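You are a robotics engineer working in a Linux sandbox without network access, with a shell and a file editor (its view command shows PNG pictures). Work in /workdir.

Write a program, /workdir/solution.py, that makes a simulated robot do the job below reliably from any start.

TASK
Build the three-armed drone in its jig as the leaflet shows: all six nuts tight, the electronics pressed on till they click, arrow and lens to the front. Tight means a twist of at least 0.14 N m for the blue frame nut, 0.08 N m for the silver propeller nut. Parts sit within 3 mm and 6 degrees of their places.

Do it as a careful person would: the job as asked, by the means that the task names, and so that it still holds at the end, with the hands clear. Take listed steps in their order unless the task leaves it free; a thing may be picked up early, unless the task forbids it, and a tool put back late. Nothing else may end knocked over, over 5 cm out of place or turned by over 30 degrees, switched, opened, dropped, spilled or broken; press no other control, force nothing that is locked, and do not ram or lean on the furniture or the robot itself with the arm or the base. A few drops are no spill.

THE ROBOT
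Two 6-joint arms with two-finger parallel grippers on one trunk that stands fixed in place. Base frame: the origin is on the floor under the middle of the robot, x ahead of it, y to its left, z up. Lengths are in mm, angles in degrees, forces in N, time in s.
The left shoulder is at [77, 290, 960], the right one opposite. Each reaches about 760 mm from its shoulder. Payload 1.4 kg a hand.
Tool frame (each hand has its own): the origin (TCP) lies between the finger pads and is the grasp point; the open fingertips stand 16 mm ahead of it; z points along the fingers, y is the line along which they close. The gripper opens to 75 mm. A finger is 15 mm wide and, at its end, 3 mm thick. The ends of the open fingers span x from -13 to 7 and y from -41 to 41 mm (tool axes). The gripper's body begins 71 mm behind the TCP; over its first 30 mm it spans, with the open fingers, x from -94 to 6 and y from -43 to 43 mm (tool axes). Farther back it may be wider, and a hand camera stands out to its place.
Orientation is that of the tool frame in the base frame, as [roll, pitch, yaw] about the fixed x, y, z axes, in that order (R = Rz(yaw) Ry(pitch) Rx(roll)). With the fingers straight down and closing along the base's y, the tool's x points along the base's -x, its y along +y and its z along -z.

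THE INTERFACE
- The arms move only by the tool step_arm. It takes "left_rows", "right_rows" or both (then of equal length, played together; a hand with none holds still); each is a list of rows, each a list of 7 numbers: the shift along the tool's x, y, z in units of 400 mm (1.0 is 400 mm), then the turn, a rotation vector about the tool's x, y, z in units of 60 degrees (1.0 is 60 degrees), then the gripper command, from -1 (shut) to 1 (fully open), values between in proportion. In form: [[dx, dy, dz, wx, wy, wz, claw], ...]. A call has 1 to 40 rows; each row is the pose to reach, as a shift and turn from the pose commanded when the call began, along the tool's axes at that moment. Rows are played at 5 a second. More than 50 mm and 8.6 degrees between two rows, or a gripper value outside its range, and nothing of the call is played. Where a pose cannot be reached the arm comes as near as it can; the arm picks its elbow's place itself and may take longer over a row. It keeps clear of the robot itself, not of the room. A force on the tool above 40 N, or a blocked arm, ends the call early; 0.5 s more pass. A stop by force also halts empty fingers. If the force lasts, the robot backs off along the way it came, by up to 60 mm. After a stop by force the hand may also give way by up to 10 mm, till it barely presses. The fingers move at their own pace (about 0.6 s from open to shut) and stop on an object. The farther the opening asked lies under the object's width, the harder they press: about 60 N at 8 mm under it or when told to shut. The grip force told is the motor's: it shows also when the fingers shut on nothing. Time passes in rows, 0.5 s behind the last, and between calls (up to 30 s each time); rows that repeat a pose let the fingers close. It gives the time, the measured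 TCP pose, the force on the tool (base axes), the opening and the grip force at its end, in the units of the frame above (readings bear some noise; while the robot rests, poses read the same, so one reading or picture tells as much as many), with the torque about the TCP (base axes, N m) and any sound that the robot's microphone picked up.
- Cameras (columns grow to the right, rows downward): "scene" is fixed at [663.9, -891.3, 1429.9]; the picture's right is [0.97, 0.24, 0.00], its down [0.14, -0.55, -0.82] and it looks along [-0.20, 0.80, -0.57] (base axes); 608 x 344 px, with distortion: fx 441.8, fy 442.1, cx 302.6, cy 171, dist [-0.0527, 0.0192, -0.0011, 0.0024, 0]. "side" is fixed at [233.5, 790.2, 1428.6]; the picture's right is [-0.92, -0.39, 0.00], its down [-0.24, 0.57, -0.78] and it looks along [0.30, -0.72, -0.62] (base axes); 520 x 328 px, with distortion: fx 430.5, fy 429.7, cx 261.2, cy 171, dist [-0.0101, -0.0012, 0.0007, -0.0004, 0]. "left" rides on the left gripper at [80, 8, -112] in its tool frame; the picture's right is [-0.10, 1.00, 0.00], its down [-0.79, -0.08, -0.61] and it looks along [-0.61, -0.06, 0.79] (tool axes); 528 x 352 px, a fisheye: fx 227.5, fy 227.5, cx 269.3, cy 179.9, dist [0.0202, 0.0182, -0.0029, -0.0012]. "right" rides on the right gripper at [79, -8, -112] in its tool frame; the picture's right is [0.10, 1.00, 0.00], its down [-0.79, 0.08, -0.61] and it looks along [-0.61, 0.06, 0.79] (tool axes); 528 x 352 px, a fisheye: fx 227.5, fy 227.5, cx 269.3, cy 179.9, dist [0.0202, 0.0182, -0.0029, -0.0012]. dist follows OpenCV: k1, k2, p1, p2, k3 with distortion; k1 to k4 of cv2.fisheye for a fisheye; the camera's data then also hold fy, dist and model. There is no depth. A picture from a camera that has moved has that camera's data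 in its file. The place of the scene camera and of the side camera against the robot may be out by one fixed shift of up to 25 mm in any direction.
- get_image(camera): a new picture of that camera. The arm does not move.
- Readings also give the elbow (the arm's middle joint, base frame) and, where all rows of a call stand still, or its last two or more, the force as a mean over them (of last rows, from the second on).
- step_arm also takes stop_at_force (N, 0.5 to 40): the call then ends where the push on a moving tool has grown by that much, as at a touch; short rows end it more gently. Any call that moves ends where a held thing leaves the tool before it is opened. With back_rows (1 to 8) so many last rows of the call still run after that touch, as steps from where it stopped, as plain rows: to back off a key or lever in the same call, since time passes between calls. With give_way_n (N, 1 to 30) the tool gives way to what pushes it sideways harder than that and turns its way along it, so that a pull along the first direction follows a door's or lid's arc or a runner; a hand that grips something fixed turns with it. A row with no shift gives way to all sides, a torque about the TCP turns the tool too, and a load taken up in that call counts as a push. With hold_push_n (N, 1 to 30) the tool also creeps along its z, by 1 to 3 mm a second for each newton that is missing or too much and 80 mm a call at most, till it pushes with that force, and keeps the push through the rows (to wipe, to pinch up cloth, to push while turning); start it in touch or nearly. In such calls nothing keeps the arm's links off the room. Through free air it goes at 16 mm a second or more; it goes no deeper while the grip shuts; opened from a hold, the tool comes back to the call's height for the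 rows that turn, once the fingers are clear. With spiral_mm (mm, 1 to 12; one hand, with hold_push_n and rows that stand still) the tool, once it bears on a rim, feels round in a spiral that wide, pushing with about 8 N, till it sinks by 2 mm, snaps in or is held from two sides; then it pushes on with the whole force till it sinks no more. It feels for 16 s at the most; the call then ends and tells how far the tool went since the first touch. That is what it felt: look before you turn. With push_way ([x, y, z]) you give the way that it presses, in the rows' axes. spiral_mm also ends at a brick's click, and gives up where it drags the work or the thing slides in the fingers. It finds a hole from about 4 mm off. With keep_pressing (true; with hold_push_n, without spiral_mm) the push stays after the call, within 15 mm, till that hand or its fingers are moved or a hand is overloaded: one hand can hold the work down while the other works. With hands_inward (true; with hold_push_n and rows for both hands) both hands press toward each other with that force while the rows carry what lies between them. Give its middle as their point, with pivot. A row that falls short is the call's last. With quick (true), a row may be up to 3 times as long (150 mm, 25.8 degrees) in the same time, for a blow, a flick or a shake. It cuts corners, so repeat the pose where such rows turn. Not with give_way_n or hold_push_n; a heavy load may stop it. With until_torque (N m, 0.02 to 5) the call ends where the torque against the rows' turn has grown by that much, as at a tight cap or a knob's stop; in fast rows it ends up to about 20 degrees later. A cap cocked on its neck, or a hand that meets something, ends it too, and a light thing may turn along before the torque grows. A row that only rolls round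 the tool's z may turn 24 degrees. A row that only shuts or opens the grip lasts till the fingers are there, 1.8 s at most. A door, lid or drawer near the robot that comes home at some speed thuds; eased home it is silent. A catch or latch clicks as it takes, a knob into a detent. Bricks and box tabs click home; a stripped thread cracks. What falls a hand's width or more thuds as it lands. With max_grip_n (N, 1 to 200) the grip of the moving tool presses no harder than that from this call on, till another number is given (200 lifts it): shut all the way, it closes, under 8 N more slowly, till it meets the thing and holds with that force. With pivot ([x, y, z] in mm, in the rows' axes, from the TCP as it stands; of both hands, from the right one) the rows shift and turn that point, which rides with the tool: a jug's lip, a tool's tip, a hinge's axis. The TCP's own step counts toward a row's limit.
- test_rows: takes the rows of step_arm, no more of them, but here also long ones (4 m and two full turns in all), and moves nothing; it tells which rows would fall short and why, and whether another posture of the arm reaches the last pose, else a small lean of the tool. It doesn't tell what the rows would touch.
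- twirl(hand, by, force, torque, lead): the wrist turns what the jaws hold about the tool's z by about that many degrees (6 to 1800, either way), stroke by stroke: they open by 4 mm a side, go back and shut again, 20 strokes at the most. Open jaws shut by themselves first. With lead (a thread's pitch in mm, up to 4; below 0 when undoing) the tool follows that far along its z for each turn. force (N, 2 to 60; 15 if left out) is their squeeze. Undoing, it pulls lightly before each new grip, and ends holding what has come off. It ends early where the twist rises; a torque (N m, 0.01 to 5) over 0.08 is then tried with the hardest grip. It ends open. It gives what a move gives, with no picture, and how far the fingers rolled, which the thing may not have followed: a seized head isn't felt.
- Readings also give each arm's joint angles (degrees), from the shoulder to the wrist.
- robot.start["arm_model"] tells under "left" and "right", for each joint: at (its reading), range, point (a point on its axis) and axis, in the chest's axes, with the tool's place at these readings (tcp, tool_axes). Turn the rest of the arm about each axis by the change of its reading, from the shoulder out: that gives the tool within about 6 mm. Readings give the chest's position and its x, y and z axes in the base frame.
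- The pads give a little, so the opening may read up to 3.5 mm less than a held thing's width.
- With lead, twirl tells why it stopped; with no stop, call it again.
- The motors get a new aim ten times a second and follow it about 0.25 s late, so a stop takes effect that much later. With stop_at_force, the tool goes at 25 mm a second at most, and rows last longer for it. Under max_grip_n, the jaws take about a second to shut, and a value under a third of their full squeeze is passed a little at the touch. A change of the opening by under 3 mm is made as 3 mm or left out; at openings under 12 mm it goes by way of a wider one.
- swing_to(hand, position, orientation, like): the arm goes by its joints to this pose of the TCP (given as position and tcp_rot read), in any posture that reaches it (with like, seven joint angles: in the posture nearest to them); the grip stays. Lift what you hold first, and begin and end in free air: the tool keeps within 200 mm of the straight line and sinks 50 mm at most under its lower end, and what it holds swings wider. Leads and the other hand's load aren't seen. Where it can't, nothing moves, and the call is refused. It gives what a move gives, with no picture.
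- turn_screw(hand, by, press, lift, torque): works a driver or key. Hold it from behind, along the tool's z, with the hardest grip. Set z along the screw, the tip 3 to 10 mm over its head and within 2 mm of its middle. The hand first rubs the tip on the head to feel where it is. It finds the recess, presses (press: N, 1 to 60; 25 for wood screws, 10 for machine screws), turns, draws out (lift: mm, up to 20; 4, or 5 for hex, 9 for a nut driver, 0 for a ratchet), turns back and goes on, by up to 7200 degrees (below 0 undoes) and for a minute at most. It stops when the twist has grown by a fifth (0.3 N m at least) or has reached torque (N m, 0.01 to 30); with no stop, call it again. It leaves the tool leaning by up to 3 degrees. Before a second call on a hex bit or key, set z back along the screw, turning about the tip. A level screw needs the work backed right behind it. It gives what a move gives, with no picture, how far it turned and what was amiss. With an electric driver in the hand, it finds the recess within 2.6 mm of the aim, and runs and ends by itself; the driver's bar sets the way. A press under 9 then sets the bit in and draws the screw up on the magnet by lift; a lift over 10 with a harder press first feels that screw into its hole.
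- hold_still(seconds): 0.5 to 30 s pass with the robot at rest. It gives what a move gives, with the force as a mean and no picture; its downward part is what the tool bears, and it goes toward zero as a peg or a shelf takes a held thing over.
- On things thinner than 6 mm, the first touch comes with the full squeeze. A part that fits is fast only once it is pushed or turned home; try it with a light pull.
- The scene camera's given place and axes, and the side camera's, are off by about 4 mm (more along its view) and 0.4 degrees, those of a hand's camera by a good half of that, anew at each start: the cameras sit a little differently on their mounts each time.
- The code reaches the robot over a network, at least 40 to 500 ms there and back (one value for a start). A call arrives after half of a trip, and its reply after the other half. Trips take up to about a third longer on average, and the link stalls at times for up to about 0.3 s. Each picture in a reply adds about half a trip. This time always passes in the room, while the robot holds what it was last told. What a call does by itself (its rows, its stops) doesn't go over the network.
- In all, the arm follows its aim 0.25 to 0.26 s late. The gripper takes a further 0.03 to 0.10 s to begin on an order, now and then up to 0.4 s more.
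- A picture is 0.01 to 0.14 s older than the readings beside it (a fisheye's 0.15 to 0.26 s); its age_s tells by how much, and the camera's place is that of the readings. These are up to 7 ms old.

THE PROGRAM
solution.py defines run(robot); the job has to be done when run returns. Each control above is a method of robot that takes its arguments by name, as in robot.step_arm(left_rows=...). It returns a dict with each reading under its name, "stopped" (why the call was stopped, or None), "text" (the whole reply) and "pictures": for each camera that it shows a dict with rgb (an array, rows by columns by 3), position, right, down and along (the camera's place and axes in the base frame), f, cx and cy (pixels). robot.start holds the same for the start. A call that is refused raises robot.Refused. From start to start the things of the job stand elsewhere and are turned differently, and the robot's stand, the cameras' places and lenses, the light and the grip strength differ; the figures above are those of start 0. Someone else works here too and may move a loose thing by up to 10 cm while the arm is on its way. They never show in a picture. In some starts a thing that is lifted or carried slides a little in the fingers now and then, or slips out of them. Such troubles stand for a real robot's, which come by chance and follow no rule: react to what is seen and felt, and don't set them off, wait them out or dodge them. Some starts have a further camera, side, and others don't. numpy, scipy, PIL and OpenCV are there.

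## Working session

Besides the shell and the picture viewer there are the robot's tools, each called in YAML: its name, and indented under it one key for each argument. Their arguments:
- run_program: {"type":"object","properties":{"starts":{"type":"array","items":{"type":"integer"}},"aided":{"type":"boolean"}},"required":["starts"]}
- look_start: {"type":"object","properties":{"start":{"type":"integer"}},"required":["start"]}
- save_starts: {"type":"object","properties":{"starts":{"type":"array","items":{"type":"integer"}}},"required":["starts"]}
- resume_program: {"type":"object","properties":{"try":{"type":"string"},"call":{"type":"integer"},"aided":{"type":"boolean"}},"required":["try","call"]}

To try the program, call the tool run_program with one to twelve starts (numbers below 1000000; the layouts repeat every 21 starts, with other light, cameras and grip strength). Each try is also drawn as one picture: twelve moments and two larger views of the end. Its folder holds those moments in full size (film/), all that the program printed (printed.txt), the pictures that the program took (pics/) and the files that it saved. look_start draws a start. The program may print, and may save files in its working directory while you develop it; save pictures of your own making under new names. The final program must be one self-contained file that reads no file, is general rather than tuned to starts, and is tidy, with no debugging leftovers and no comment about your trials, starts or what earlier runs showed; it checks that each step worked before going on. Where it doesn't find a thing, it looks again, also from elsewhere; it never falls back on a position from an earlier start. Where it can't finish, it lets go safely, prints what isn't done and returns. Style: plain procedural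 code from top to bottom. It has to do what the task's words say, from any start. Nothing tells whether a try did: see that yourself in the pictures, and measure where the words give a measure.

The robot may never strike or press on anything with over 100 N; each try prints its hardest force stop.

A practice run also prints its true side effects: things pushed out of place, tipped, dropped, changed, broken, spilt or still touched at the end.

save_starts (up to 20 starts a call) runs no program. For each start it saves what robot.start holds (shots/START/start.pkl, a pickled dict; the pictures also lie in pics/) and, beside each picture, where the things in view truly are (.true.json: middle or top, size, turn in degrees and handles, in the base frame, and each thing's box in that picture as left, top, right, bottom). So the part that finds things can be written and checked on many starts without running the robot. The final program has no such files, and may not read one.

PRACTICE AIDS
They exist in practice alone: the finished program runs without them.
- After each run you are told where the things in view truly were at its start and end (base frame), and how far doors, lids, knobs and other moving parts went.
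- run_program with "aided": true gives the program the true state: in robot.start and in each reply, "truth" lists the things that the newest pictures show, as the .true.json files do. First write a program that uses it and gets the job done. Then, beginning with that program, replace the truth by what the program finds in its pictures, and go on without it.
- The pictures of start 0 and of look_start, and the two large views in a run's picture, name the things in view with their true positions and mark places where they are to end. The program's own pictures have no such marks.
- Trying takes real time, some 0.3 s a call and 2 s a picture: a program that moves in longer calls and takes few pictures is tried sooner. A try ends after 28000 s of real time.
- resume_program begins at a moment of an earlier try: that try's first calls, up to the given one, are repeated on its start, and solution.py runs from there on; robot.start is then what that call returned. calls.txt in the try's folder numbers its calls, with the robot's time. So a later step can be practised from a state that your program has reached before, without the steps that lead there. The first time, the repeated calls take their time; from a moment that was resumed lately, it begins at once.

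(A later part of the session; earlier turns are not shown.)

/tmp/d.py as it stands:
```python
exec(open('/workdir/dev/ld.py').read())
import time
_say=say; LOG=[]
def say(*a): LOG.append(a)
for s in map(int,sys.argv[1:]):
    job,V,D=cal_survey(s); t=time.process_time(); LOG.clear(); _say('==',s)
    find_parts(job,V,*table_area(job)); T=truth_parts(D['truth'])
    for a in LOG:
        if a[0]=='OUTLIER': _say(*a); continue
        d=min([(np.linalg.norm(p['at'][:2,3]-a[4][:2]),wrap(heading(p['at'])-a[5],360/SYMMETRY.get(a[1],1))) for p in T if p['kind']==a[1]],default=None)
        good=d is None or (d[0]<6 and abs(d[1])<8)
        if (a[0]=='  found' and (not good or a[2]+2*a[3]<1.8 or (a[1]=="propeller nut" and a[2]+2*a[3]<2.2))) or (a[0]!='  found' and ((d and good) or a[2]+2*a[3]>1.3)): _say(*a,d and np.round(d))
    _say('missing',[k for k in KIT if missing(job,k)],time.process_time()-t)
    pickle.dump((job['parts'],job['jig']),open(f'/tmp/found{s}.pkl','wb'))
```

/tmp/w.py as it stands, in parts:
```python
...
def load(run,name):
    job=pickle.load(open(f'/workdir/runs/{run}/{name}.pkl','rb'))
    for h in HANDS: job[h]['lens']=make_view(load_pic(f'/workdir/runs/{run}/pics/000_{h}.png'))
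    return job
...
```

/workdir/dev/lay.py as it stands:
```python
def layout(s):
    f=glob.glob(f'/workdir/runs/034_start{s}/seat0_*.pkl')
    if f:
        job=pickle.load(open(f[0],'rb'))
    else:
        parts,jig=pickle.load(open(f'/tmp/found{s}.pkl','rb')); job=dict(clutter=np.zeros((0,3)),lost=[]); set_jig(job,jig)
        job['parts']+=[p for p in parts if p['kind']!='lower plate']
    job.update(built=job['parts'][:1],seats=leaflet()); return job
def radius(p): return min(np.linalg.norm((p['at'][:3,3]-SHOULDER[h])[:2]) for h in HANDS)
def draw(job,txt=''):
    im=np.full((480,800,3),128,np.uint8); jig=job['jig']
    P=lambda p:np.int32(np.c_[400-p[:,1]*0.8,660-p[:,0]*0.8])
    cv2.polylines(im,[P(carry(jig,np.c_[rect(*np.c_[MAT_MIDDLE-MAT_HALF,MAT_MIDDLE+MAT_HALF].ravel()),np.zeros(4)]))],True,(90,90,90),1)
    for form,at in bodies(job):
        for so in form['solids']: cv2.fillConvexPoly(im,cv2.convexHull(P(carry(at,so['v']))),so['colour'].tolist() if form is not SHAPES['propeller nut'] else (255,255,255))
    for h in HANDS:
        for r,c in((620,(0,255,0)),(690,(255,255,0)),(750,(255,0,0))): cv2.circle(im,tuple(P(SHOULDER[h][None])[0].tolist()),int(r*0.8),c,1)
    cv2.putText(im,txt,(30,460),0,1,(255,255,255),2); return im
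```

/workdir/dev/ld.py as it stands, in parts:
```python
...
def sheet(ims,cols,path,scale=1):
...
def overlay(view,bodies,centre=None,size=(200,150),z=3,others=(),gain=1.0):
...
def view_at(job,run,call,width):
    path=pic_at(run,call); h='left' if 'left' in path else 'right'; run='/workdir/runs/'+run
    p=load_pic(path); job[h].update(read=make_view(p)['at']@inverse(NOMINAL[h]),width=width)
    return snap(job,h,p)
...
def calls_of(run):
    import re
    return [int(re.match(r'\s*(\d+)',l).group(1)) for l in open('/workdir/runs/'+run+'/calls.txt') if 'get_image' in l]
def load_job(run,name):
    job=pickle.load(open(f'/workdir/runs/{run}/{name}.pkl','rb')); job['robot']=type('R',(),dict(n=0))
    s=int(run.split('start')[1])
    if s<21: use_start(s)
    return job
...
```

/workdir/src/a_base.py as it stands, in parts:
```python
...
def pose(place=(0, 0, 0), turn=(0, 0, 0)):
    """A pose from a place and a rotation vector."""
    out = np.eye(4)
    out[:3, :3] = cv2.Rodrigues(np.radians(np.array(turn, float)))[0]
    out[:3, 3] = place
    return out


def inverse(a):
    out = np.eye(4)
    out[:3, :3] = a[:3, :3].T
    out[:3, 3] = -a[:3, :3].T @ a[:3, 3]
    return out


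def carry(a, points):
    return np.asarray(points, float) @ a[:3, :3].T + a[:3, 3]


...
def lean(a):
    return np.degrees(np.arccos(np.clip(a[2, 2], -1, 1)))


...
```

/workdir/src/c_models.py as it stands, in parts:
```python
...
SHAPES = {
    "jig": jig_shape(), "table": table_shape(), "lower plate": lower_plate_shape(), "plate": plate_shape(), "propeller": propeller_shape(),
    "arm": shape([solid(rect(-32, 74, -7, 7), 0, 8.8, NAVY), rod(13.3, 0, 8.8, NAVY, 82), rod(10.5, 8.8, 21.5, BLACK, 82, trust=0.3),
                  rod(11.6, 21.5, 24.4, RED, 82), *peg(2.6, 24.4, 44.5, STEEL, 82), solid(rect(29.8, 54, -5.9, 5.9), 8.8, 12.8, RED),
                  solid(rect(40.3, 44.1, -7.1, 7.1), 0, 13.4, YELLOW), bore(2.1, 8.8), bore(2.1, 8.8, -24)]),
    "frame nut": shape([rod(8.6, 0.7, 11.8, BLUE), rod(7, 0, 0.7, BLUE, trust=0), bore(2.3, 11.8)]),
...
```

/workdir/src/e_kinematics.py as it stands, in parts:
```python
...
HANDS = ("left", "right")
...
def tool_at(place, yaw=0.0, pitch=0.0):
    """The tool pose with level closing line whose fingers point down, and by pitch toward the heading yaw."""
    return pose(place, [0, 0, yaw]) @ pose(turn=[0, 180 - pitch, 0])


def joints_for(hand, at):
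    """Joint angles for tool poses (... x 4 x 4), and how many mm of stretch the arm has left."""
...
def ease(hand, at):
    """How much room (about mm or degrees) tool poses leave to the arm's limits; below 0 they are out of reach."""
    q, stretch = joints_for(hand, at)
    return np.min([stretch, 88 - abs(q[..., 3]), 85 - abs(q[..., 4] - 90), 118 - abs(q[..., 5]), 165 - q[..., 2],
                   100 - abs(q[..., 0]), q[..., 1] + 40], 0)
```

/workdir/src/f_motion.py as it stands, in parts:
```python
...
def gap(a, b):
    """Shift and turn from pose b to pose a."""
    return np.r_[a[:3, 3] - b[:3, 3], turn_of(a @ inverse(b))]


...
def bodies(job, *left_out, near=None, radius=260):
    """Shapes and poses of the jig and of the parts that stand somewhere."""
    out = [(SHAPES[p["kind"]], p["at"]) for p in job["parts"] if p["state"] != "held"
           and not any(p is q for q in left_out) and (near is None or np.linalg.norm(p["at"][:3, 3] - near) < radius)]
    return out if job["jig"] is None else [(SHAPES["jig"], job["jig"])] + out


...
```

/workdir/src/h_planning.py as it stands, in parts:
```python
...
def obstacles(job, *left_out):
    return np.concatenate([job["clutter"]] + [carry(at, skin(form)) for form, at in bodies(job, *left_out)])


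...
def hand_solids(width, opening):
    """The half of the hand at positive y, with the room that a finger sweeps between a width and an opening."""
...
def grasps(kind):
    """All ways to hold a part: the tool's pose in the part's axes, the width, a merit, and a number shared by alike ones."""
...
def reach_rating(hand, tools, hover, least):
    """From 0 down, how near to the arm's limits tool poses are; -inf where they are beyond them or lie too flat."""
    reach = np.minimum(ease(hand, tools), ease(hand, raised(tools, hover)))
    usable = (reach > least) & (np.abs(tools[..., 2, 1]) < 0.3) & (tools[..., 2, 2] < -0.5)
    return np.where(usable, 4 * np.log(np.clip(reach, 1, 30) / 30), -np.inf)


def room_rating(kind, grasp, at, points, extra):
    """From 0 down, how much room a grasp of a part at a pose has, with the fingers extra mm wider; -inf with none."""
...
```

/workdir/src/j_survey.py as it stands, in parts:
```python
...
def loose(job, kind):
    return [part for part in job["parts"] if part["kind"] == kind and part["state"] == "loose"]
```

View /tmp/far.png

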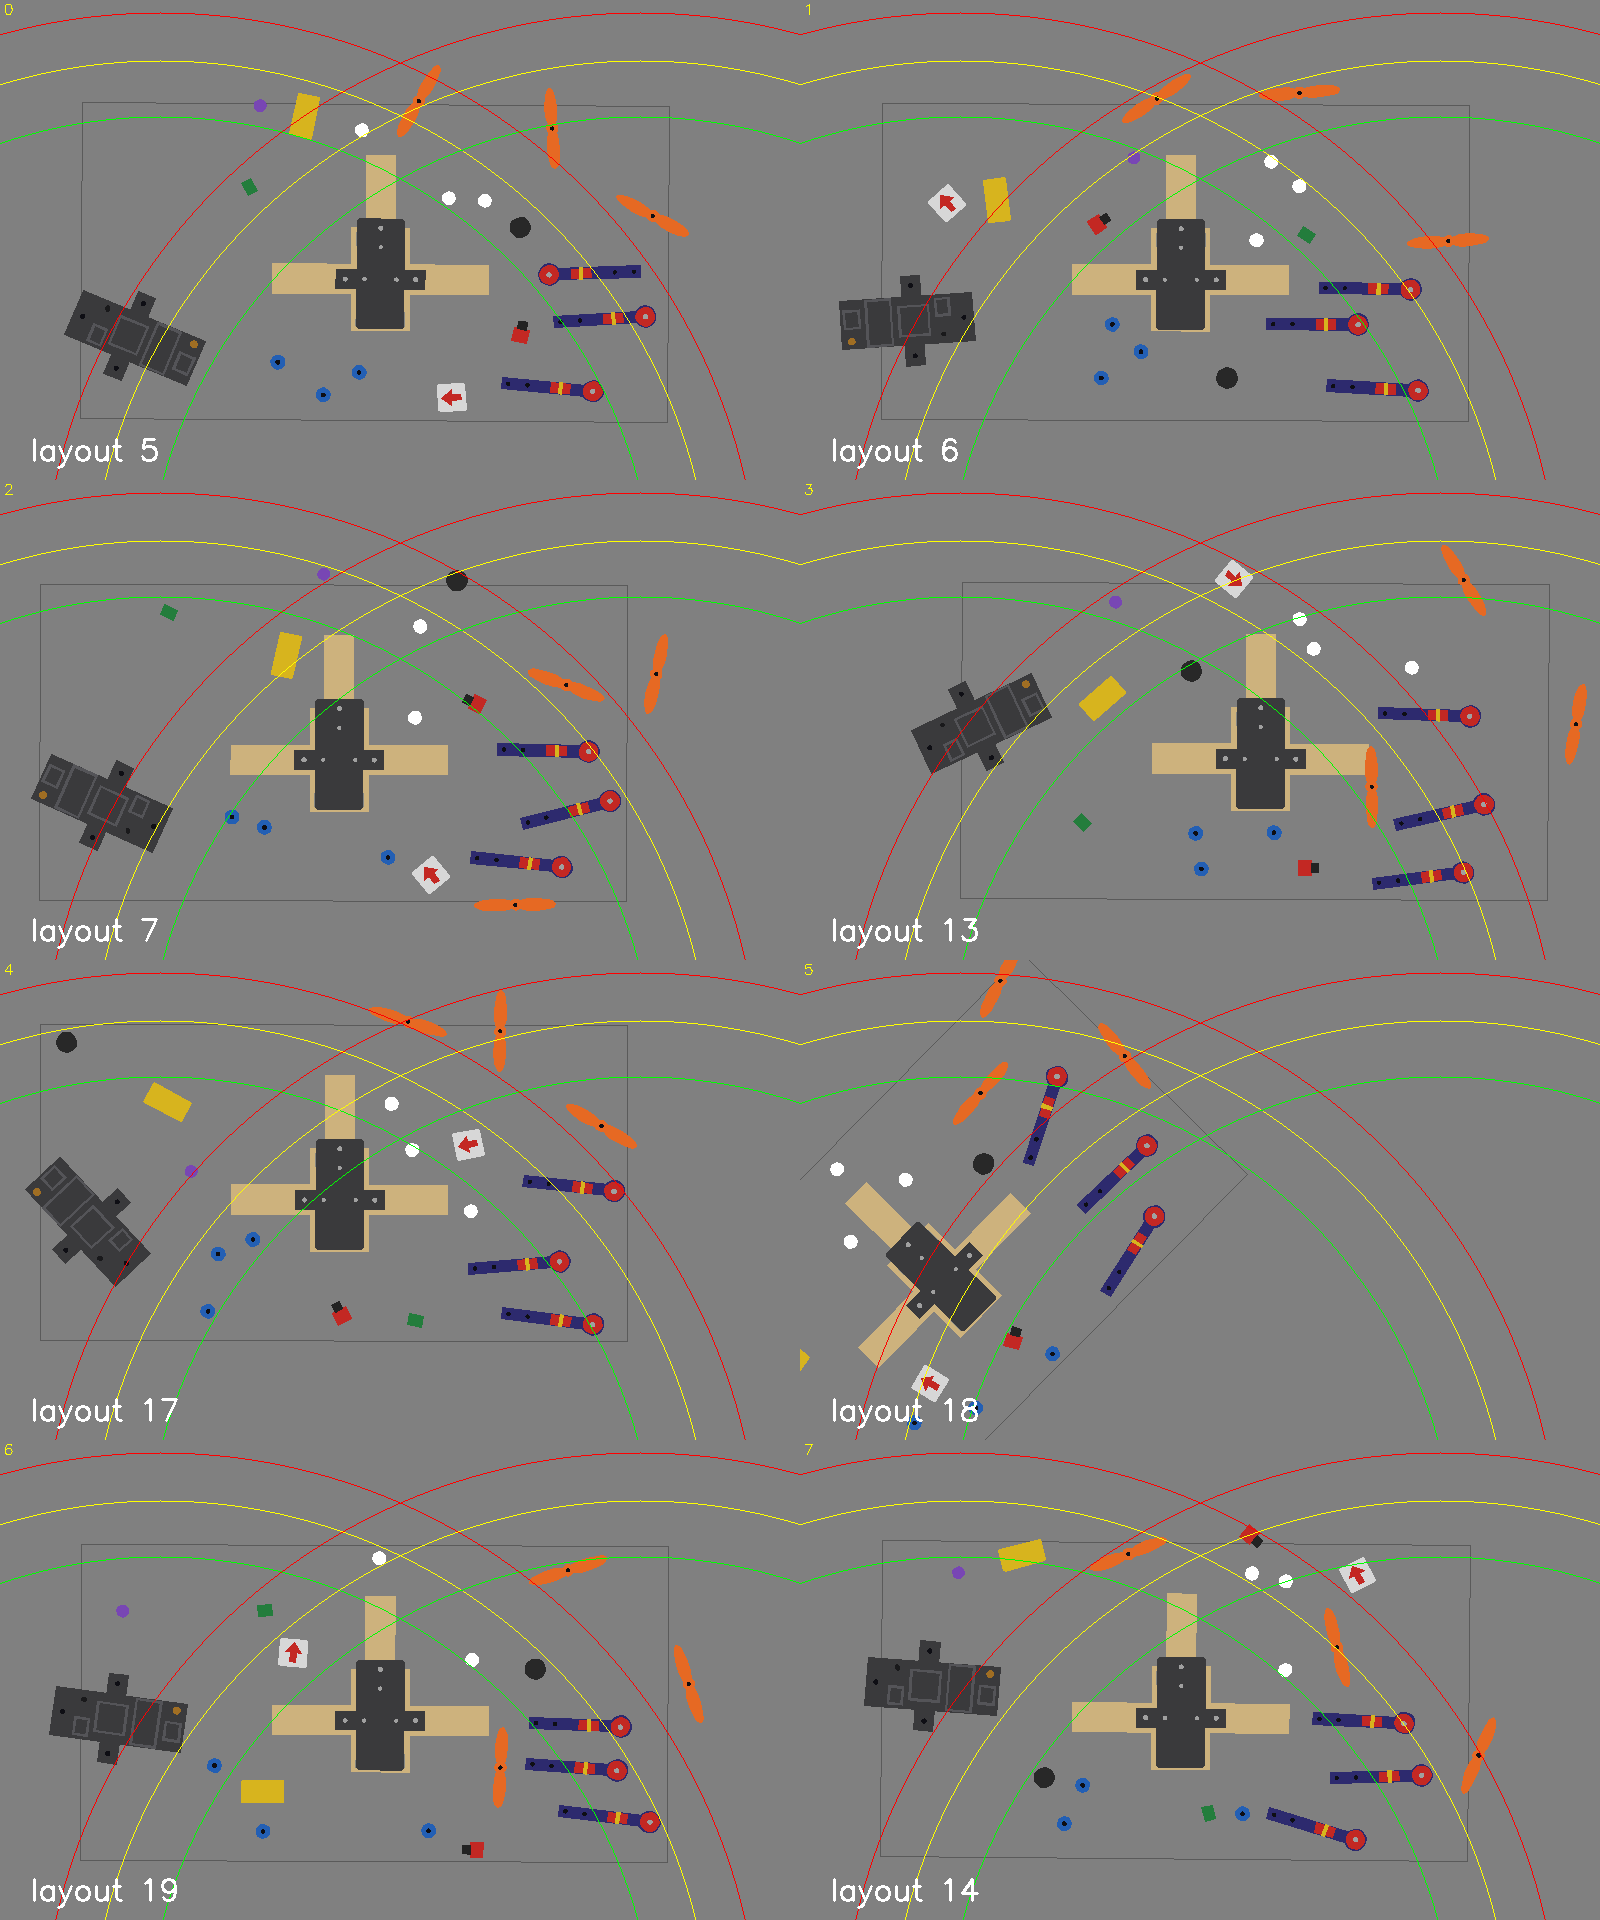

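```bash
cd /workdir; cat > /tmp/p3.py <<'E'
exec(open('/workdir/dev/ld.py').read()); exec(open('/workdir/dev/lay.py').read())
def takes(job,part,points):
    out=[]
    every=grasps(part['kind']); form=SHAPES[part['kind']]
    for hand in HANDS:
        r=reach_rating(hand,part['at']@form['tool'],0,3)+form['merit']; n=np.isfinite(r).sum(); best=(-np.inf,None)
        for k in np.argsort(-r)[:n]:
            if r[k]<best[0]: break
            v=r[k]+room_rating(part['kind'],every[k],part['at'],points,12)
            if v>best[0]: best=(v,every[k]['name'])
        out.append('%s n%d %.0f %s'%(hand[0],n,best[0],best[1]))
    return ' | '.join(out)
for s,kind,r in [(3,'controller',698),(4,'GPS',681),(4,'receiver',708),(5,'propeller',695),(5,'propeller nut',652),(9,'propeller',690),(11,'battery',690),(13,'frame nut',384),(13,'controller',690),(15,'propeller nut',681),(16,'propeller nut',687),(17,'propeller',746),(18,'propeller',740),(18,'propeller nut',526),(19,'propeller nut',675),(7,'GPS',677),(7,'antenna',679)]:
    job=layout(s); p=min(loose(job,kind),key=lambda p:abs(radius(p)-r))
    print(s,kind,round(radius(p)),p['at'][:3,3].round(),'lean %.0f'%lean(p['at']),carry(inverse(job['jig']),p['at'][:3,3]).round())
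    print('    all :',takes(job,p,obstacles(job,p)))
    print('    jig :',takes(job,p,obstacles(dict(job,parts=job['parts'][:1]))))
    print('    none:',takes(job,p,np.array([[0,0,0.]])))
for p in range(40,60,2):
    t=tool_at([0,0,0],0,p)@pose([-1.2-3*np.sin(np.radians(p)),0,2.5-16]); 
    R=[r for r in range(600,760) if ease('left',pose([60+r,300,749])@t)>3][-1]
    c=np.concatenate([s['v'] for s in hand_solids(16,28)]); w=carry(pose([0,0,7])@t,c)
    print(p,R,'tip',w[c[:,2]>0,2].min().round(1),'cam',w[c[:,2]<-50,2].min().round(1),w[np.where(c[:,2]<-50,w[:,2],99).argmin()])
E
python /tmp/p3.py
```

```text
3 controller 698 [691.  -1. 742.] lean 0 [214. -24.  -1.]
    all : l n35 -17 (1, 30, 55, 7.5) | r n49 -4 (0, 90, 55, 7.5)
    jig : l n35 -16 (1, 30, 55, 7.5) | r n49 -4 (0, 90, 55, 7.5)
    none: l n35 -13 (1, 45, 55, 7.5) | r n49 -4 (0, 90, 55, 7.5)
4 GPS 682 [705. -80. 742.] lean 0 [231.  -3.  -1.]
    all : l n0 -inf None | r n70 -0 (0, 0, 55, 7.5)
    jig : l n0 -inf None | r n70 -0 (0, 0, 55, 7.5)
    none: l n0 -inf None | r n70 0 (0, 0, 55, 7.5)
4 receiver 708 [703.   3. 742.] lean 0 [228.  79.  -1.]
    all : l n22 -18 (2, 165, 55, 7.5) | r n14 -inf None
    jig : l n22 -18 (2, 165, 55, 7.5) | r n14 -inf None
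    none: l n22 -18 (2, 165, 55, 7.5) | r n14 -21 (2, 30, 55, 5.5)
5 propeller 696 [698. -23. 742.] lean 0 [223. -46.  -1.]
    all : l n48 -inf None | r n19 -17 (1, 45, 55, 2.5)
    jig : l n48 -inf None | r n19 -17 (1, 45, 55, 2.5)
    none: l n48 -inf None | r n19 -17 (1, 45, 55, 2.5)
5 propeller nut 653 [662.  48. 742.] lean 0 [186.  24.  -1.]
    all : l n136 0 (0, 0, 52, 7.5) | r n38 -21 (0, 0, 52, 2.5)
    jig : l n136 0 (0, 0, 52, 7.5) | r n38 -19 (0, 0, 52, 5.5)
    none: l n136 1 (0, 0, 49, 7.5) | r n38 -5 (0, 0, 55, 4)
9 propeller 690 [691.  20. 742.] lean 1 [216.  46.  -1.]
    all : l n4 -inf None | r n12 -inf None
    jig : l n4 -inf None | r n12 -inf None
    none: l n4 -inf None | r n12 -inf None
11 battery 690 [687. -11. 742.] lean 1 [213.  14.  -1.]
    all : l n52 -29 (4, 75, 52, 5.5) | r n41 -inf None
    jig : l n52 -14 (4, 75, 55, 7.5) | r n41 -13 (5, 150, 55, 7.5)
    none: l n52 -4 (2, 90, 55, 7.5) | r n41 -13 (5, 150, 55, 7.5)
13 frame nut 385 [384. -93. 742.] lean 0 [-92. -17.  -1.]
    all : l n776 3 (0, 0, 0, 5.5) | r n999 4 (0, 0, 0, 7.5)
    jig : l n776 3 (0, 0, 0, 5.5) | r n999 4 (0, 0, 0, 7.5)
    none: l n776 3 (0, 0, 0, 5.5) | r n999 5 (0, 0, 0, 7.5)
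13 controller 691 [701. -42. 742.] lean 1 [224.  34.  -1.]
    all : l n0 -inf None | r n41 -16 (1, 345, 55, 7.5)
    jig : l n0 -inf None | r n41 -16 (1, 345, 55, 7.5)
    none: l n0 -inf None | r n41 -12 (1, 330, 55, 7.5)
15 propeller nut 682 [688. -35. 742.] lean 0 [212.  -8.  -1.]
    all : l n13 -inf None | r n66 -4 (0, 0, 52, 7.5)
    jig : l n13 -12 (0, 0, 55, 4) | r n66 -1 (0, 0, 52, 7.5)
    none: l n13 -12 (0, 0, 55, 4) | r n66 -1 (0, 0, 52, 7.5)
16 propeller nut 688 [681.   4. 742.] lean 0 [206. -21.  -1.]
    all : l n56 -inf None | r n48 -11 (0, 0, 52, 5.5)
    jig : l n56 -6 (0, 0, 52, 7.5) | r n48 -5 (0, 0, 52, 7.5)
    none: l n56 -2 (0, 0, 52, 7.5) | r n48 -3 (0, 0, 52, 7.5)
17 propeller 747 [748. -10. 742.] lean 0 [223. -85.  -1.]
    all : l n0 -inf None | r n0 -inf None
    jig : l n0 -inf None | r n0 -inf None
    none: l n0 -inf None | r n0 -inf None
18 propeller 741 [799. 249. 742.] lean 0 [ 214. -316.   -1.]
    all : l n4 -inf None | r n0 -inf None
    jig : l n4 -inf None | r n0 -inf None
    none: l n4 -inf None | r n0 -inf None
18 propeller nut 526 [563. 454. 742.] lean 0 [193.  -5.  -1.]
    all : l n697 3 (0, 0, 0, 7.5) | r n0 -inf None
    jig : l n697 3 (0, 0, 0, 7.5) | r n0 -inf None
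    none: l n697 3 (0, 0, 0, 7.5) | r n0 -inf None
19 propeller nut 675 [677.  26. 742.] lean 0 [203.   2.  -1.]
    all : l n84 -5 (0, 0, 49, 5.5) | r n35 -14 (0, 0, 52, 7.5)
    jig : l n84 -2 (0, 0, 49, 7.5) | r n35 -9 (0, 0, 52, 7.5)
    none: l n84 -0 (0, 0, 52, 7.5) | r n35 -6 (0, 0, 55, 4)
7 GPS 679 [699. -71. 742.] lean 0 [ 224. -147.   -1.]
    all : l n0 -inf None | r n70 -1 (0, 0, 52, 7.5)
    jig : l n0 -inf None | r n70 0 (0, 0, 55, 7.5)
    none: l n0 -inf None | r n70 0 (0, 0, 55, 7.5)
7 antenna 679 [707.  95. 742.] lean 0 [232.  20.  -1.]
    all : l n149 0 (0, 0, 55, 7.5) | r n0 -inf None
    jig : l n149 0 (0, 0, 55, 7.5) | r n0 -inf None
    none: l n149 0 (0, 0, 55, 7.5) | r n0 -inf None
40 660 tip 2.6 cam 42.6 [-139.97   -1.     42.55]
42 668 tip 2.6 cam 37.7 [-141.06   -1.     37.7 ]
44 675 tip 2.6 cam 32.8 [-141.99   -1.     32.81]
46 683 tip 2.6 cam 27.9 [-142.76   -1.     27.89]
48 690 tip 2.7 cam 23.0 [-143.35   -1.     22.95]
50 697 tip 2.7 cam 18.0 [-143.78   -1.     17.99]
52 703 tip 2.8 cam 13.0 [-144.03   -1.     13.02]
54 710 tip 2.8 cam 7.4 [-168.11   -1.      7.37]
56 716 tip 2.9 cam 1.6 [-167.98   -1.      1.55]
58 722 tip 2.9 cam -4.3 [-167.66   -1.     -4.26]
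```

```bash
cd /workdir; for s in 10 7 12; do echo "== $s"; grep -v "HEARD.*stops so far" runs/034_start$s/log.txt | sed -n '1,/DUMP seat0/p' | grep -v "found arm\|found frame" | cut -c1-130 | grep -v "sight" ; python - <<E
import json
T=json.load(open('shots/$s/pics/000_scene.true.json'))['things']
print([(t['name'].split()[0],t['centre']) for t in T if t['name'].split()[0] in ('silver','flight')])
E
done; cat /tmp/dd.sh; cat dev/pv.py
```

```text
== 10
jig? 0.61 0.9 [464. -56. 743.] 0.0
jig? 0.61 0.65 [464. -56. 743.] 180.0
jig? 0.29 0.34 [440. 168. 743.] -80.0
jig? 0.29 0.36 [440. 168. 743.] 100.0
jig? 0.62 0.87 [466. -78. 743.] 0.0
jig? 0.62 0.64 [466. -78. 743.] 180.0
jig? 0.3 0.19 [442. 134. 743.] -80.0
jig? 0.3 0.26 [442. 134. 743.] 100.0
     no arm 0.23 0.32 [ 426.84 -253.71  742.  ] -96.81 0.0
     no arm 0.23 0.32 [ 336.99 -384.46  742.  ] 7.19 0.0
  found plate 0.4 0.59 [460.61 155.86 748.  ] -88.81 0.0
     no plate 0.38 0.59 [462.05 153.91 748.  ] -84.81 0.0
     no plate 0.32 0.45 [460.36 175.94 748.  ] -84.81 0.0
  found propeller 0.65 0.92 [ 650.6  -233.82  741.9 ] 85.97 0.15
  found propeller 0.8 0.77 [ 390.99 -471.28  742.17] 3.41 0.42
  found propeller 0.53 0.89 [ 725.23 -351.28  742.08] 50.64 0.74
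     no battery 0.42 0.23 [513.71 216.39 741.93] 18.15 0.09
  found controller 0.79 0.91 [ 383.8  -186.67  741.53] 89.6 1.1
  found camera 0.47 0.64 [650.74  54.04 741.94] 68.58 0.18
     no camera 0.2 0.3 [ 460.84 -112.17  742.  ] 44.19 0.0
     no camera 0.29 0.23 [581.38  95.13 741.92] -16.39 1.37
     no frame nut 0.35 0.19 [375.49  63.16 742.04] -2.26 0.07
  found receiver 0.7 0.62 [567.61   3.32 741.97] 93.83 0.17
     no antenna 0.47 0.45 [569.1  155.53 742.  ] -4.86 0.58
     no antenna 0.24 0.49 [636.31 133.38 742.  ] -0.81 0.0
     no antenna 0.23 0.32 [556.91 176.5  742.  ] -0.81 0.0
  found GPS 0.57 0.67 [611.58   8.12 742.4 ] -1.37 0.17
     no GPS 0.57 0.2 [ 444.67 -123.95  742.  ] -0.81 0.0
     no GPS 0.43 0.18 [ 544.77 -117.36  742.  ] -0.81 0.0
  found propeller nut 0.74 0.86 [ 531.99 -158.53  741.98] -3.64 0.01
  found propeller nut 0.75 0.83 [ 539.84 -194.37  741.99] -0.56 0.11
  found propeller nut 0.72 0.77 [ 592.8  -161.79  742.03] -0.1 0.04
     no propeller nut 0.46 0.25 [740.33 133.92 742.  ] -0.81 0.0
     no propeller nut 0.38 0.2 [ 761.06 -240.41  742.  ] -0.81 0.0
     no propeller nut 0.36 0.21 [766.58 151.55 742.  ] -0.81 0.0
     no propeller nut 0.35 0.19 [737.83  97.95 742.  ] -0.81 0.0
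     no propeller nut 0.36 0.13 [ 681.16 -375.3   742.  ] -0.81 0.0
     no propeller nut 0.36 0.12 [ 681.78 -189.29  742.  ] -0.81 0.0
     no propeller nut 0.43 0.04 [637.05 185.38 742.  ] -0.81 0.0
MISSING {'battery': 1, 'antenna': 1}
DUMP seat0 46 t 104.8
[('silver', [530.0, -156.0, 751.0]), ('silver', [539.0, -192.0, 751.0]), ('silver', [592.0, -159.0, 751.0]), ('flight', [383.0, -186.0, 749.0]), ('flight', [574.0, 192.0, 751.0])]
== 7
jig? 0.43 0.93 [466.  86. 743.] 0.0
jig? 0.43 0.66 [466.  86. 743.] 180.0
jig? 0.22 0.11 [510.  94. 743.] -112.0
jig? 0.22 0.08 [510.  94. 743.] 68.0
     no arm 0.27 0.31 [353.82 -79.06 742.22] -95.95 0.21
  found plate 0.78 0.8 [418.02 366.37 747.73] -114.09 4.27
  found propeller 0.68 0.99 [ 294.07 -144.18  742.09] 90.91 0.38
  found propeller 0.84 0.91 [ 582.56 -320.52  741.82] 167.48 0.74
  found propeller 0.65 0.95 [ 568.68 -207.88  742.07] 69.67 0.12
  found battery 0.51 0.66 [605.95 141.8  742.63] 77.24 1.22
  found controller 0.66 0.78 [331.08 -38.72 742.21] -140.08 0.44
  found camera 0.61 0.85 [544.95 -96.61 741.95] -115.28 0.25
  found receiver 0.67 0.64 [659.32 289.22 741.97] 158.09 0.19
  found antenna 0.49 0.69 [707.46  95.28 742.05] 1.28 0.45
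  found GPS 0.61 0.92 [699.27 -71.08 741.91] -0.12 0.28
     no GPS 0.53 0.27 [ 427.01 -281.57  741.99] -0.67 0.06
     no GPS 0.54 0.24 [437.04  28.14 742.  ] -0.1 0.0
  found propeller nut 0.65 0.95 [528.01 -18.63 742.04] 1.84 0.17
  found propeller nut 0.47 0.95 [641.9  -25.41 742.19] -0.29 0.04
     no propeller nut 0.56 0.62 [579.33  31.54 742.08] 0.35 0.07
     no propeller nut 0.32 0.48 [376.5  359.23 742.03] -1.23 0.09
     no propeller nut 0.38 0.42 [488.42 324.28 742.1 ] 0.15 0.09
     no propeller nut 0.3 0.32 [755.34 197.58 742.  ] -0.1 0.0
     no propeller nut 0.33 0.08 [737.15  89.62 742.  ] -0.1 0.0
     no propeller nut 0.28 0.11 [737.28 165.62 742.  ] -0.1 0.0
     no propeller nut 0.34 0.04 [740.84 -84.39 742.  ] -0.1 0.0
     no propeller nut 0.31 0.05 [740.92 -42.39 742.  ] -0.1 0.0
MISSING {'propeller nut': 1}
DUMP seat0 42 t 75.8
[('silver', [579.0, 31.0, 751.0]), ('silver', [527.0, -20.0, 751.0]), ('silver', [642.0, -26.0, 751.0]), ('flight', [332.0, -41.0, 749.0]), ('flight', [606.0, 141.0, 751.0])]
== 12
jig? 0.32 0.92 [490.  10. 743.] 0.0
jig? 0.32 0.63 [490.  10. 743.] 180.0
jig? 0.19 0.11 [542.  34. 743.] -104.0
jig? 0.19 0.13 [542.  34. 743.] 76.0
  found plate 0.68 0.85 [428.82 298.58 750.5 ] 82.32 0.58
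  found propeller 0.84 0.96 [ 527.47 -364.44  742.29] 168.86 0.42
  found propeller 0.67 0.93 [ 639.09 -128.9   741.95] 87.49 0.21
  found propeller 0.56 0.89 [338.44 -92.47 742.23] 3.45 0.42
  found battery 0.39 0.8 [359.67 -29.06 741.8 ] 71.63 1.36
  found controller 0.64 0.77 [603.87 192.96 741.94] 20.87 0.26
  found camera 0.63 0.78 [327.88 251.61 741.94] 40.76 0.77
  found receiver 0.87 0.9 [420.56 -89.5  741.97] 143.43 0.16
  found antenna 0.66 0.91 [701.   186.51 741.97] 0.64 0.58
  found GPS 0.77 0.89 [585.93 135.03 742.64] -0.58 0.43
     no GPS 0.5 0.51 [765.68 103.62 742.31] -0.44 0.17
     no GPS 0.64 0.27 [ 346.62 -296.86  742.  ] -0.18 0.0
  found propeller nut 0.66 0.86 [549.07 -87.81 742.03] 0.08 0.11
  found propeller nut 0.47 0.93 [614.36 -39.15 742.13] -0.34 0.12
     no propeller nut 0.33 0.68 [484.7  306.82 741.99] 0.26 0.02
     no propeller nut 0.37 0.62 [483.2  272.13 741.96] 0.32 0.08
     no propeller nut 0.41 0.58 [376.92 273.41 742.03] -0.41 0.03
     no propeller nut 0.36 0.57 [377.6  287.37 742.01] 0.61 0.08
     no propeller nut 0.42 0.29 [755.66 235.74 741.92] 0.22 0.0
     no propeller nut 0.32 0.31 [486.48 288.7  742.  ] -0.18 0.0
     no propeller nut 0.38 0.26 [760.18 193.83 742.  ] -0.18 0.0
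     no propeller nut 0.3 0.23 [ 759.11 -142.17  742.  ] -0.18 0.0
MISSING {'propeller nut': 1}
DUMP seat0 42 t 81.5
[('silver', [548.0, -86.0, 751.0]), ('silver', [613.0, -39.0, 751.0]), ('silver', [668.0, 52.0, 751.0]), ('flight', [603.0, 193.0, 749.0]), ('flight', [360.0, -28.0, 751.0])]
(OMP_NUM_THREADS=1 python3 /tmp/d.py 0 1 2 4 5 8 > /tmp/o1 2>&1 & OMP_NUM_THREADS=1 python3 /tmp/d.py 9 13 16 17 18 19 > /tmp/o2 2>&1; wait); cat /tmp/o1 /tmp/o2
# usage: pv.py run firstcall lastcall [crop]  -> /tmp/pv.png : the program's pictures between two calls
import sys,glob,re,cv2,numpy as np
run='/workdir/runs/'+sys.argv[1]; a,b=int(sys.argv[2]),int(sys.argv[3]); crop=len(sys.argv)>4
calls=[int(re.match(r'\s*(\d+)',l).group(1)) for l in open(run+'/calls.txt') if 'get_image' in l]
pics=sorted(glob.glob(run+'/pics/*.png'),key=lambda p:int(re.match(r'\d+',p.split('/')[-1]).group()))
pics=pics[len(pics)-len(calls):] if len(pics)>=len(calls) else pics; calls=calls[len(calls)-len(pics):]
ims=[]
for c,p in zip(calls,pics):
    if a<=c<=b:
        im=cv2.imread(p)
        if crop: im=cv2.resize(im[100:270,170:370],None,fx=2,fy=2,interpolation=cv2.INTER_CUBIC)
        cv2.putText(im,str(c),(3,16),0,0.6,(0,255,255),2); ims.append(im)
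if len(ims)>12: ims=[ims[int(i)] for i in np.linspace(0,len(ims)-1,12)]
cols=4 if crop else 3; H=max(i.shape[0] for i in ims);W=max(i.shape[1] for i in ims); cols=min(cols,len(ims))
out=np.zeros(((len(ims)+cols-1)//cols*H,cols*W,3),np.uint8)
for k,i in enumerate(ims): out[k//cols*H:k//cols*H+i.shape[0],k%cols*W:k%cols*W+i.shape[1]]=i
cv2.imwrite('/tmp/pv.png',out); print(len(ims))
```

```bash
cd /workdir; python dev/pv.py 034_start10 0 46; cp /tmp/pv.png /tmp/pv1.png; grep "sight" runs/034_start10/log.txt | head -20 | cut -c1-120; cat /tmp/d.py
```

```text
12
    sight [0.88] [825.] [-12.71 -11.91   2.76  -2.2   -3.62   0.27]
    sight [0.92] [780.] [-0.43  0.35 -2.74  0.09  0.06  0.01]
    sight [0.89] [731.] [-2.19 -0.37  0.23 -0.25 -0.69 -0.07]
    sight [0.86] [819.] [ 1.43 -0.58 -0.02 -0.07 -0.11 -0.09]
    sight [0.86] [853.] [-0.39 -1.46  3.26 -0.46 -2.03 -1.23]
    sight [0.74] [824.] [ 0.37  0.51  0.   -1.19 -1.02 -0.08]
    sight [0.9] [802.] [-2.1   0.73  0.45  0.71 -0.49  0.35]
    sight [0.7] [862.] [ 0.59 -1.02  1.06 -0.1  -0.23 -0.06]
    sight [0.07] [664.] [-0.4   0.15 -0.35  0.31  0.06 -0.47]
    sight [0.04] [543.] [-0.49 -0.33  0.05 -0.22  0.18 -0.33]
    sight [0.85] [632.] [ 3.24 -0.37  1.59 -0.15 -0.9   0.47]
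    sight [0.08] [309.] [-0.39 -0.21  0.13 -0.23  0.13 -0.48]
    sight [0.8] [599.] [-0.38 -0.01  0.36  0.82  0.03 -0.45]
    sight [0.35] [55.] [ 0.01  0.12  0.16  0.25 -0.05  0.01]
    sight [0.75] [369.] [-0.51 -0.01  0.45  0.13  0.23 -0.14]
    sight [0.85] [600.] [ 0.07  0.35 -0.28  0.04 -0.11 -0.25]
    sight [0.9] [639.] [-0.23 -0.06  0.08 -0.17  0.26  0.18]
    sight [0.82] [415.] [-0.79  1.13  0.41  0.08 -0.08  0.22]
    sight [0.] [0.] [0. 0. 0. 0. 0. 0.]
    sight [0.65] [78.] [ 0.2  -0.14  0.2   0.13 -0.08 -0.15]
exec(open('/workdir/dev/ld.py').read())
import time
_say=say; LOG=[]
def say(*a): LOG.append(a)
for s in map(int,sys.argv[1:]):
    job,V,D=cal_survey(s); t=time.process_time(); LOG.clear(); _say('==',s)
    find_parts(job,V,*table_area(job)); T=truth_parts(D['truth'])
    for a in LOG:
        if a[0]=='OUTLIER': _say(*a); continue
        d=min([(np.linalg.norm(p['at'][:2,3]-a[4][:2]),wrap(heading(p['at'])-a[5],360/SYMMETRY.get(a[1],1))) for p in T if p['kind']==a[1]],default=None)
        good=d is None or (d[0]<6 and abs(d[1])<8)
        if (a[0]=='  found' and (not good or a[2]+2*a[3]<1.8 or (a[1]=="propeller nut" and a[2]+2*a[3]<2.2))) or (a[0]!='  found' and ((d and good) or a[2]+2*a[3]>1.3)): _say(*a,d and np.round(d))
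    _say('missing',[k for k in KIT if missing(job,k)],time.process_time()-t)
    pickle.dump((job['parts'],job['jig']),open(f'/tmp/found{s}.pkl','wb'))
```

View /tmp/pv1.png

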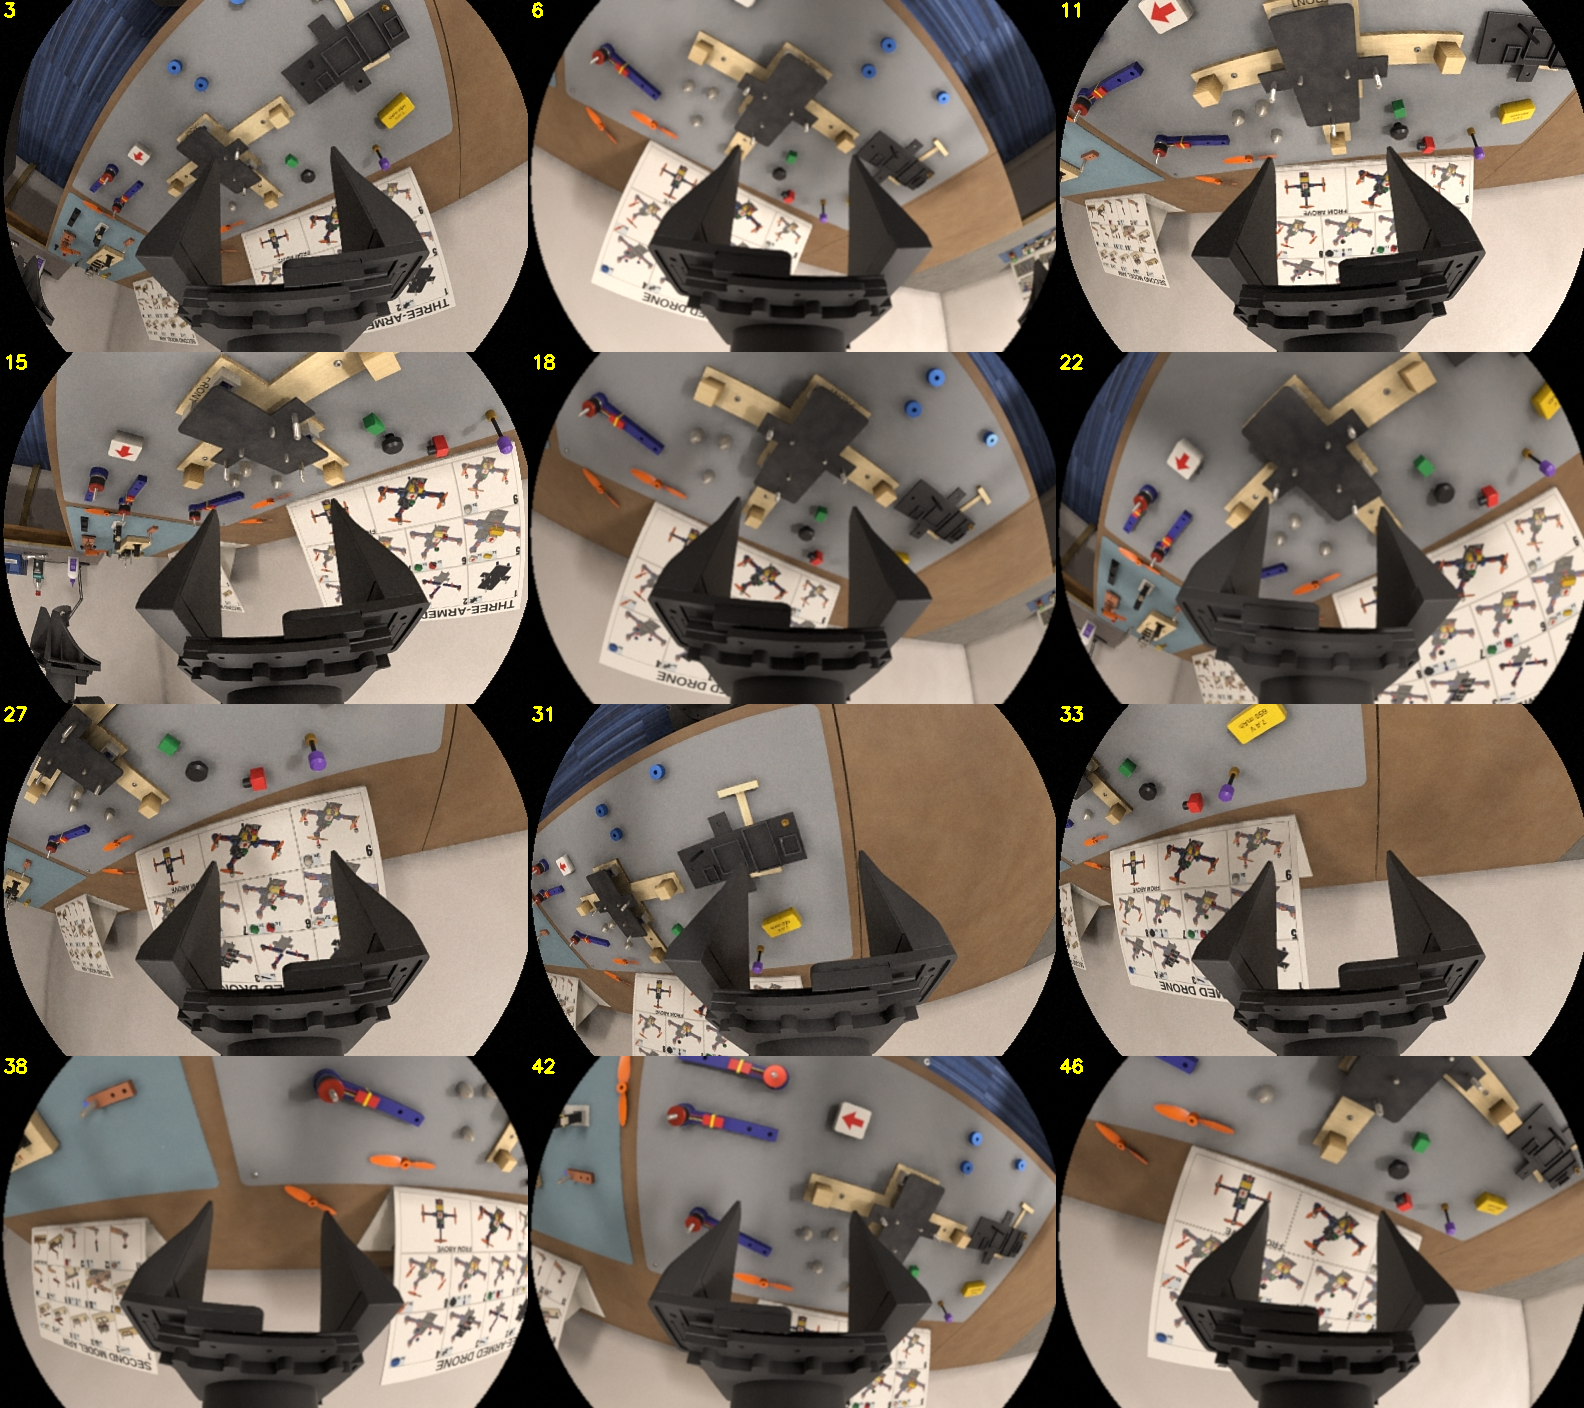

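```bash
cd /workdir; sed -n 20,36p runs/034_start10/calls.txt | cut -c1-150; grep HEARD runs/034_start10/log.txt | grep -v "stops so far" | head; cat > /tmp/v.py <<'E'
exec(open('/workdir/dev/ld.py').read())
run='034_start10'; job=load_job(run,'seat0_46'); ims=[]
for c in calls_of(run):
    if 22<=c<=35:
        v=view_at(job,run,c,75); ims.append(overlay(v,bodies(job)[:2],None,(528,352),1)); print(c,v['hand'],v['read'][:3,3],joints_for(v['hand'],v['read'])[0], gap(v['tool'],v['read']))
sheet(ims,3,'/tmp/pv.png'); print(job['model'][3:].reshape(2,-1))
E
python /tmp/v.py
```

```text
20 52.9 s get_image
21 59.6 s step_arm
22 59.9 s get_image
23 64.4 s step_arm
24 64.7 s get_image
25 68.9 s step_arm
26 73.3 s step_arm
27 73.6 s get_image
28 76.4 s step_arm
29 76.7 s get_image
30 79.4 s step_arm
31 79.7 s get_image
32 82.6 s step_arm
33 82.9 s get_image
34 86.8 s step_arm
35 89.6 s step_arm
36 89.9 s get_image
22 right [488.57 -74.12 857.4 ] [23.72 58.69 44.52 76.69 87.62 70.1 ] [ 2.56  1.31  0.37 -1.05 -1.95 -0.51]
24 right [ 452.65 -101.16  857.17] [ 26.02  20.25 115.91   5.22  92.49  -1.06] [ 0.05  0.74  4.25 -0.62 -1.31 -1.51]
27 left [582.41 112.44 858.4 ] [-19.43  72.67  17.02  70.92  89.05  -0.42] [ 0.6  -3.18  1.95 -0.5  -3.57 -0.47]
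29 left [406.28 100.04 894.37] [-29.81  43.6   64.3   74.43  89.46   0.3 ] [ 1.57 -7.87 -2.01 -1.68 -3.7  -0.67]
31 left [420.75 255.19 889.23] [-6.93 41.65 70.63 76.79 89.8  -0.54] [ 2.08 -0.91 -3.79 -0.24 -4.18 -0.7 ]
33 left [585.52 255.11 854.7 ] [-4.68 72.14 18.31 76.68 89.52 -0.54] [ 0.81  0.8   0.57  0.32 -3.68 -0.54]
[[  0.32  -0.53   0.06  -4.05   0.37   0.99   0.69  -0.36   0.92 -15.79  -2.76   2.02]
 [ -0.12  -0.48   0.4   -1.52  -1.75   0.37   0.44  -0.43   0.92  -5.5    4.41   2.54]]
```

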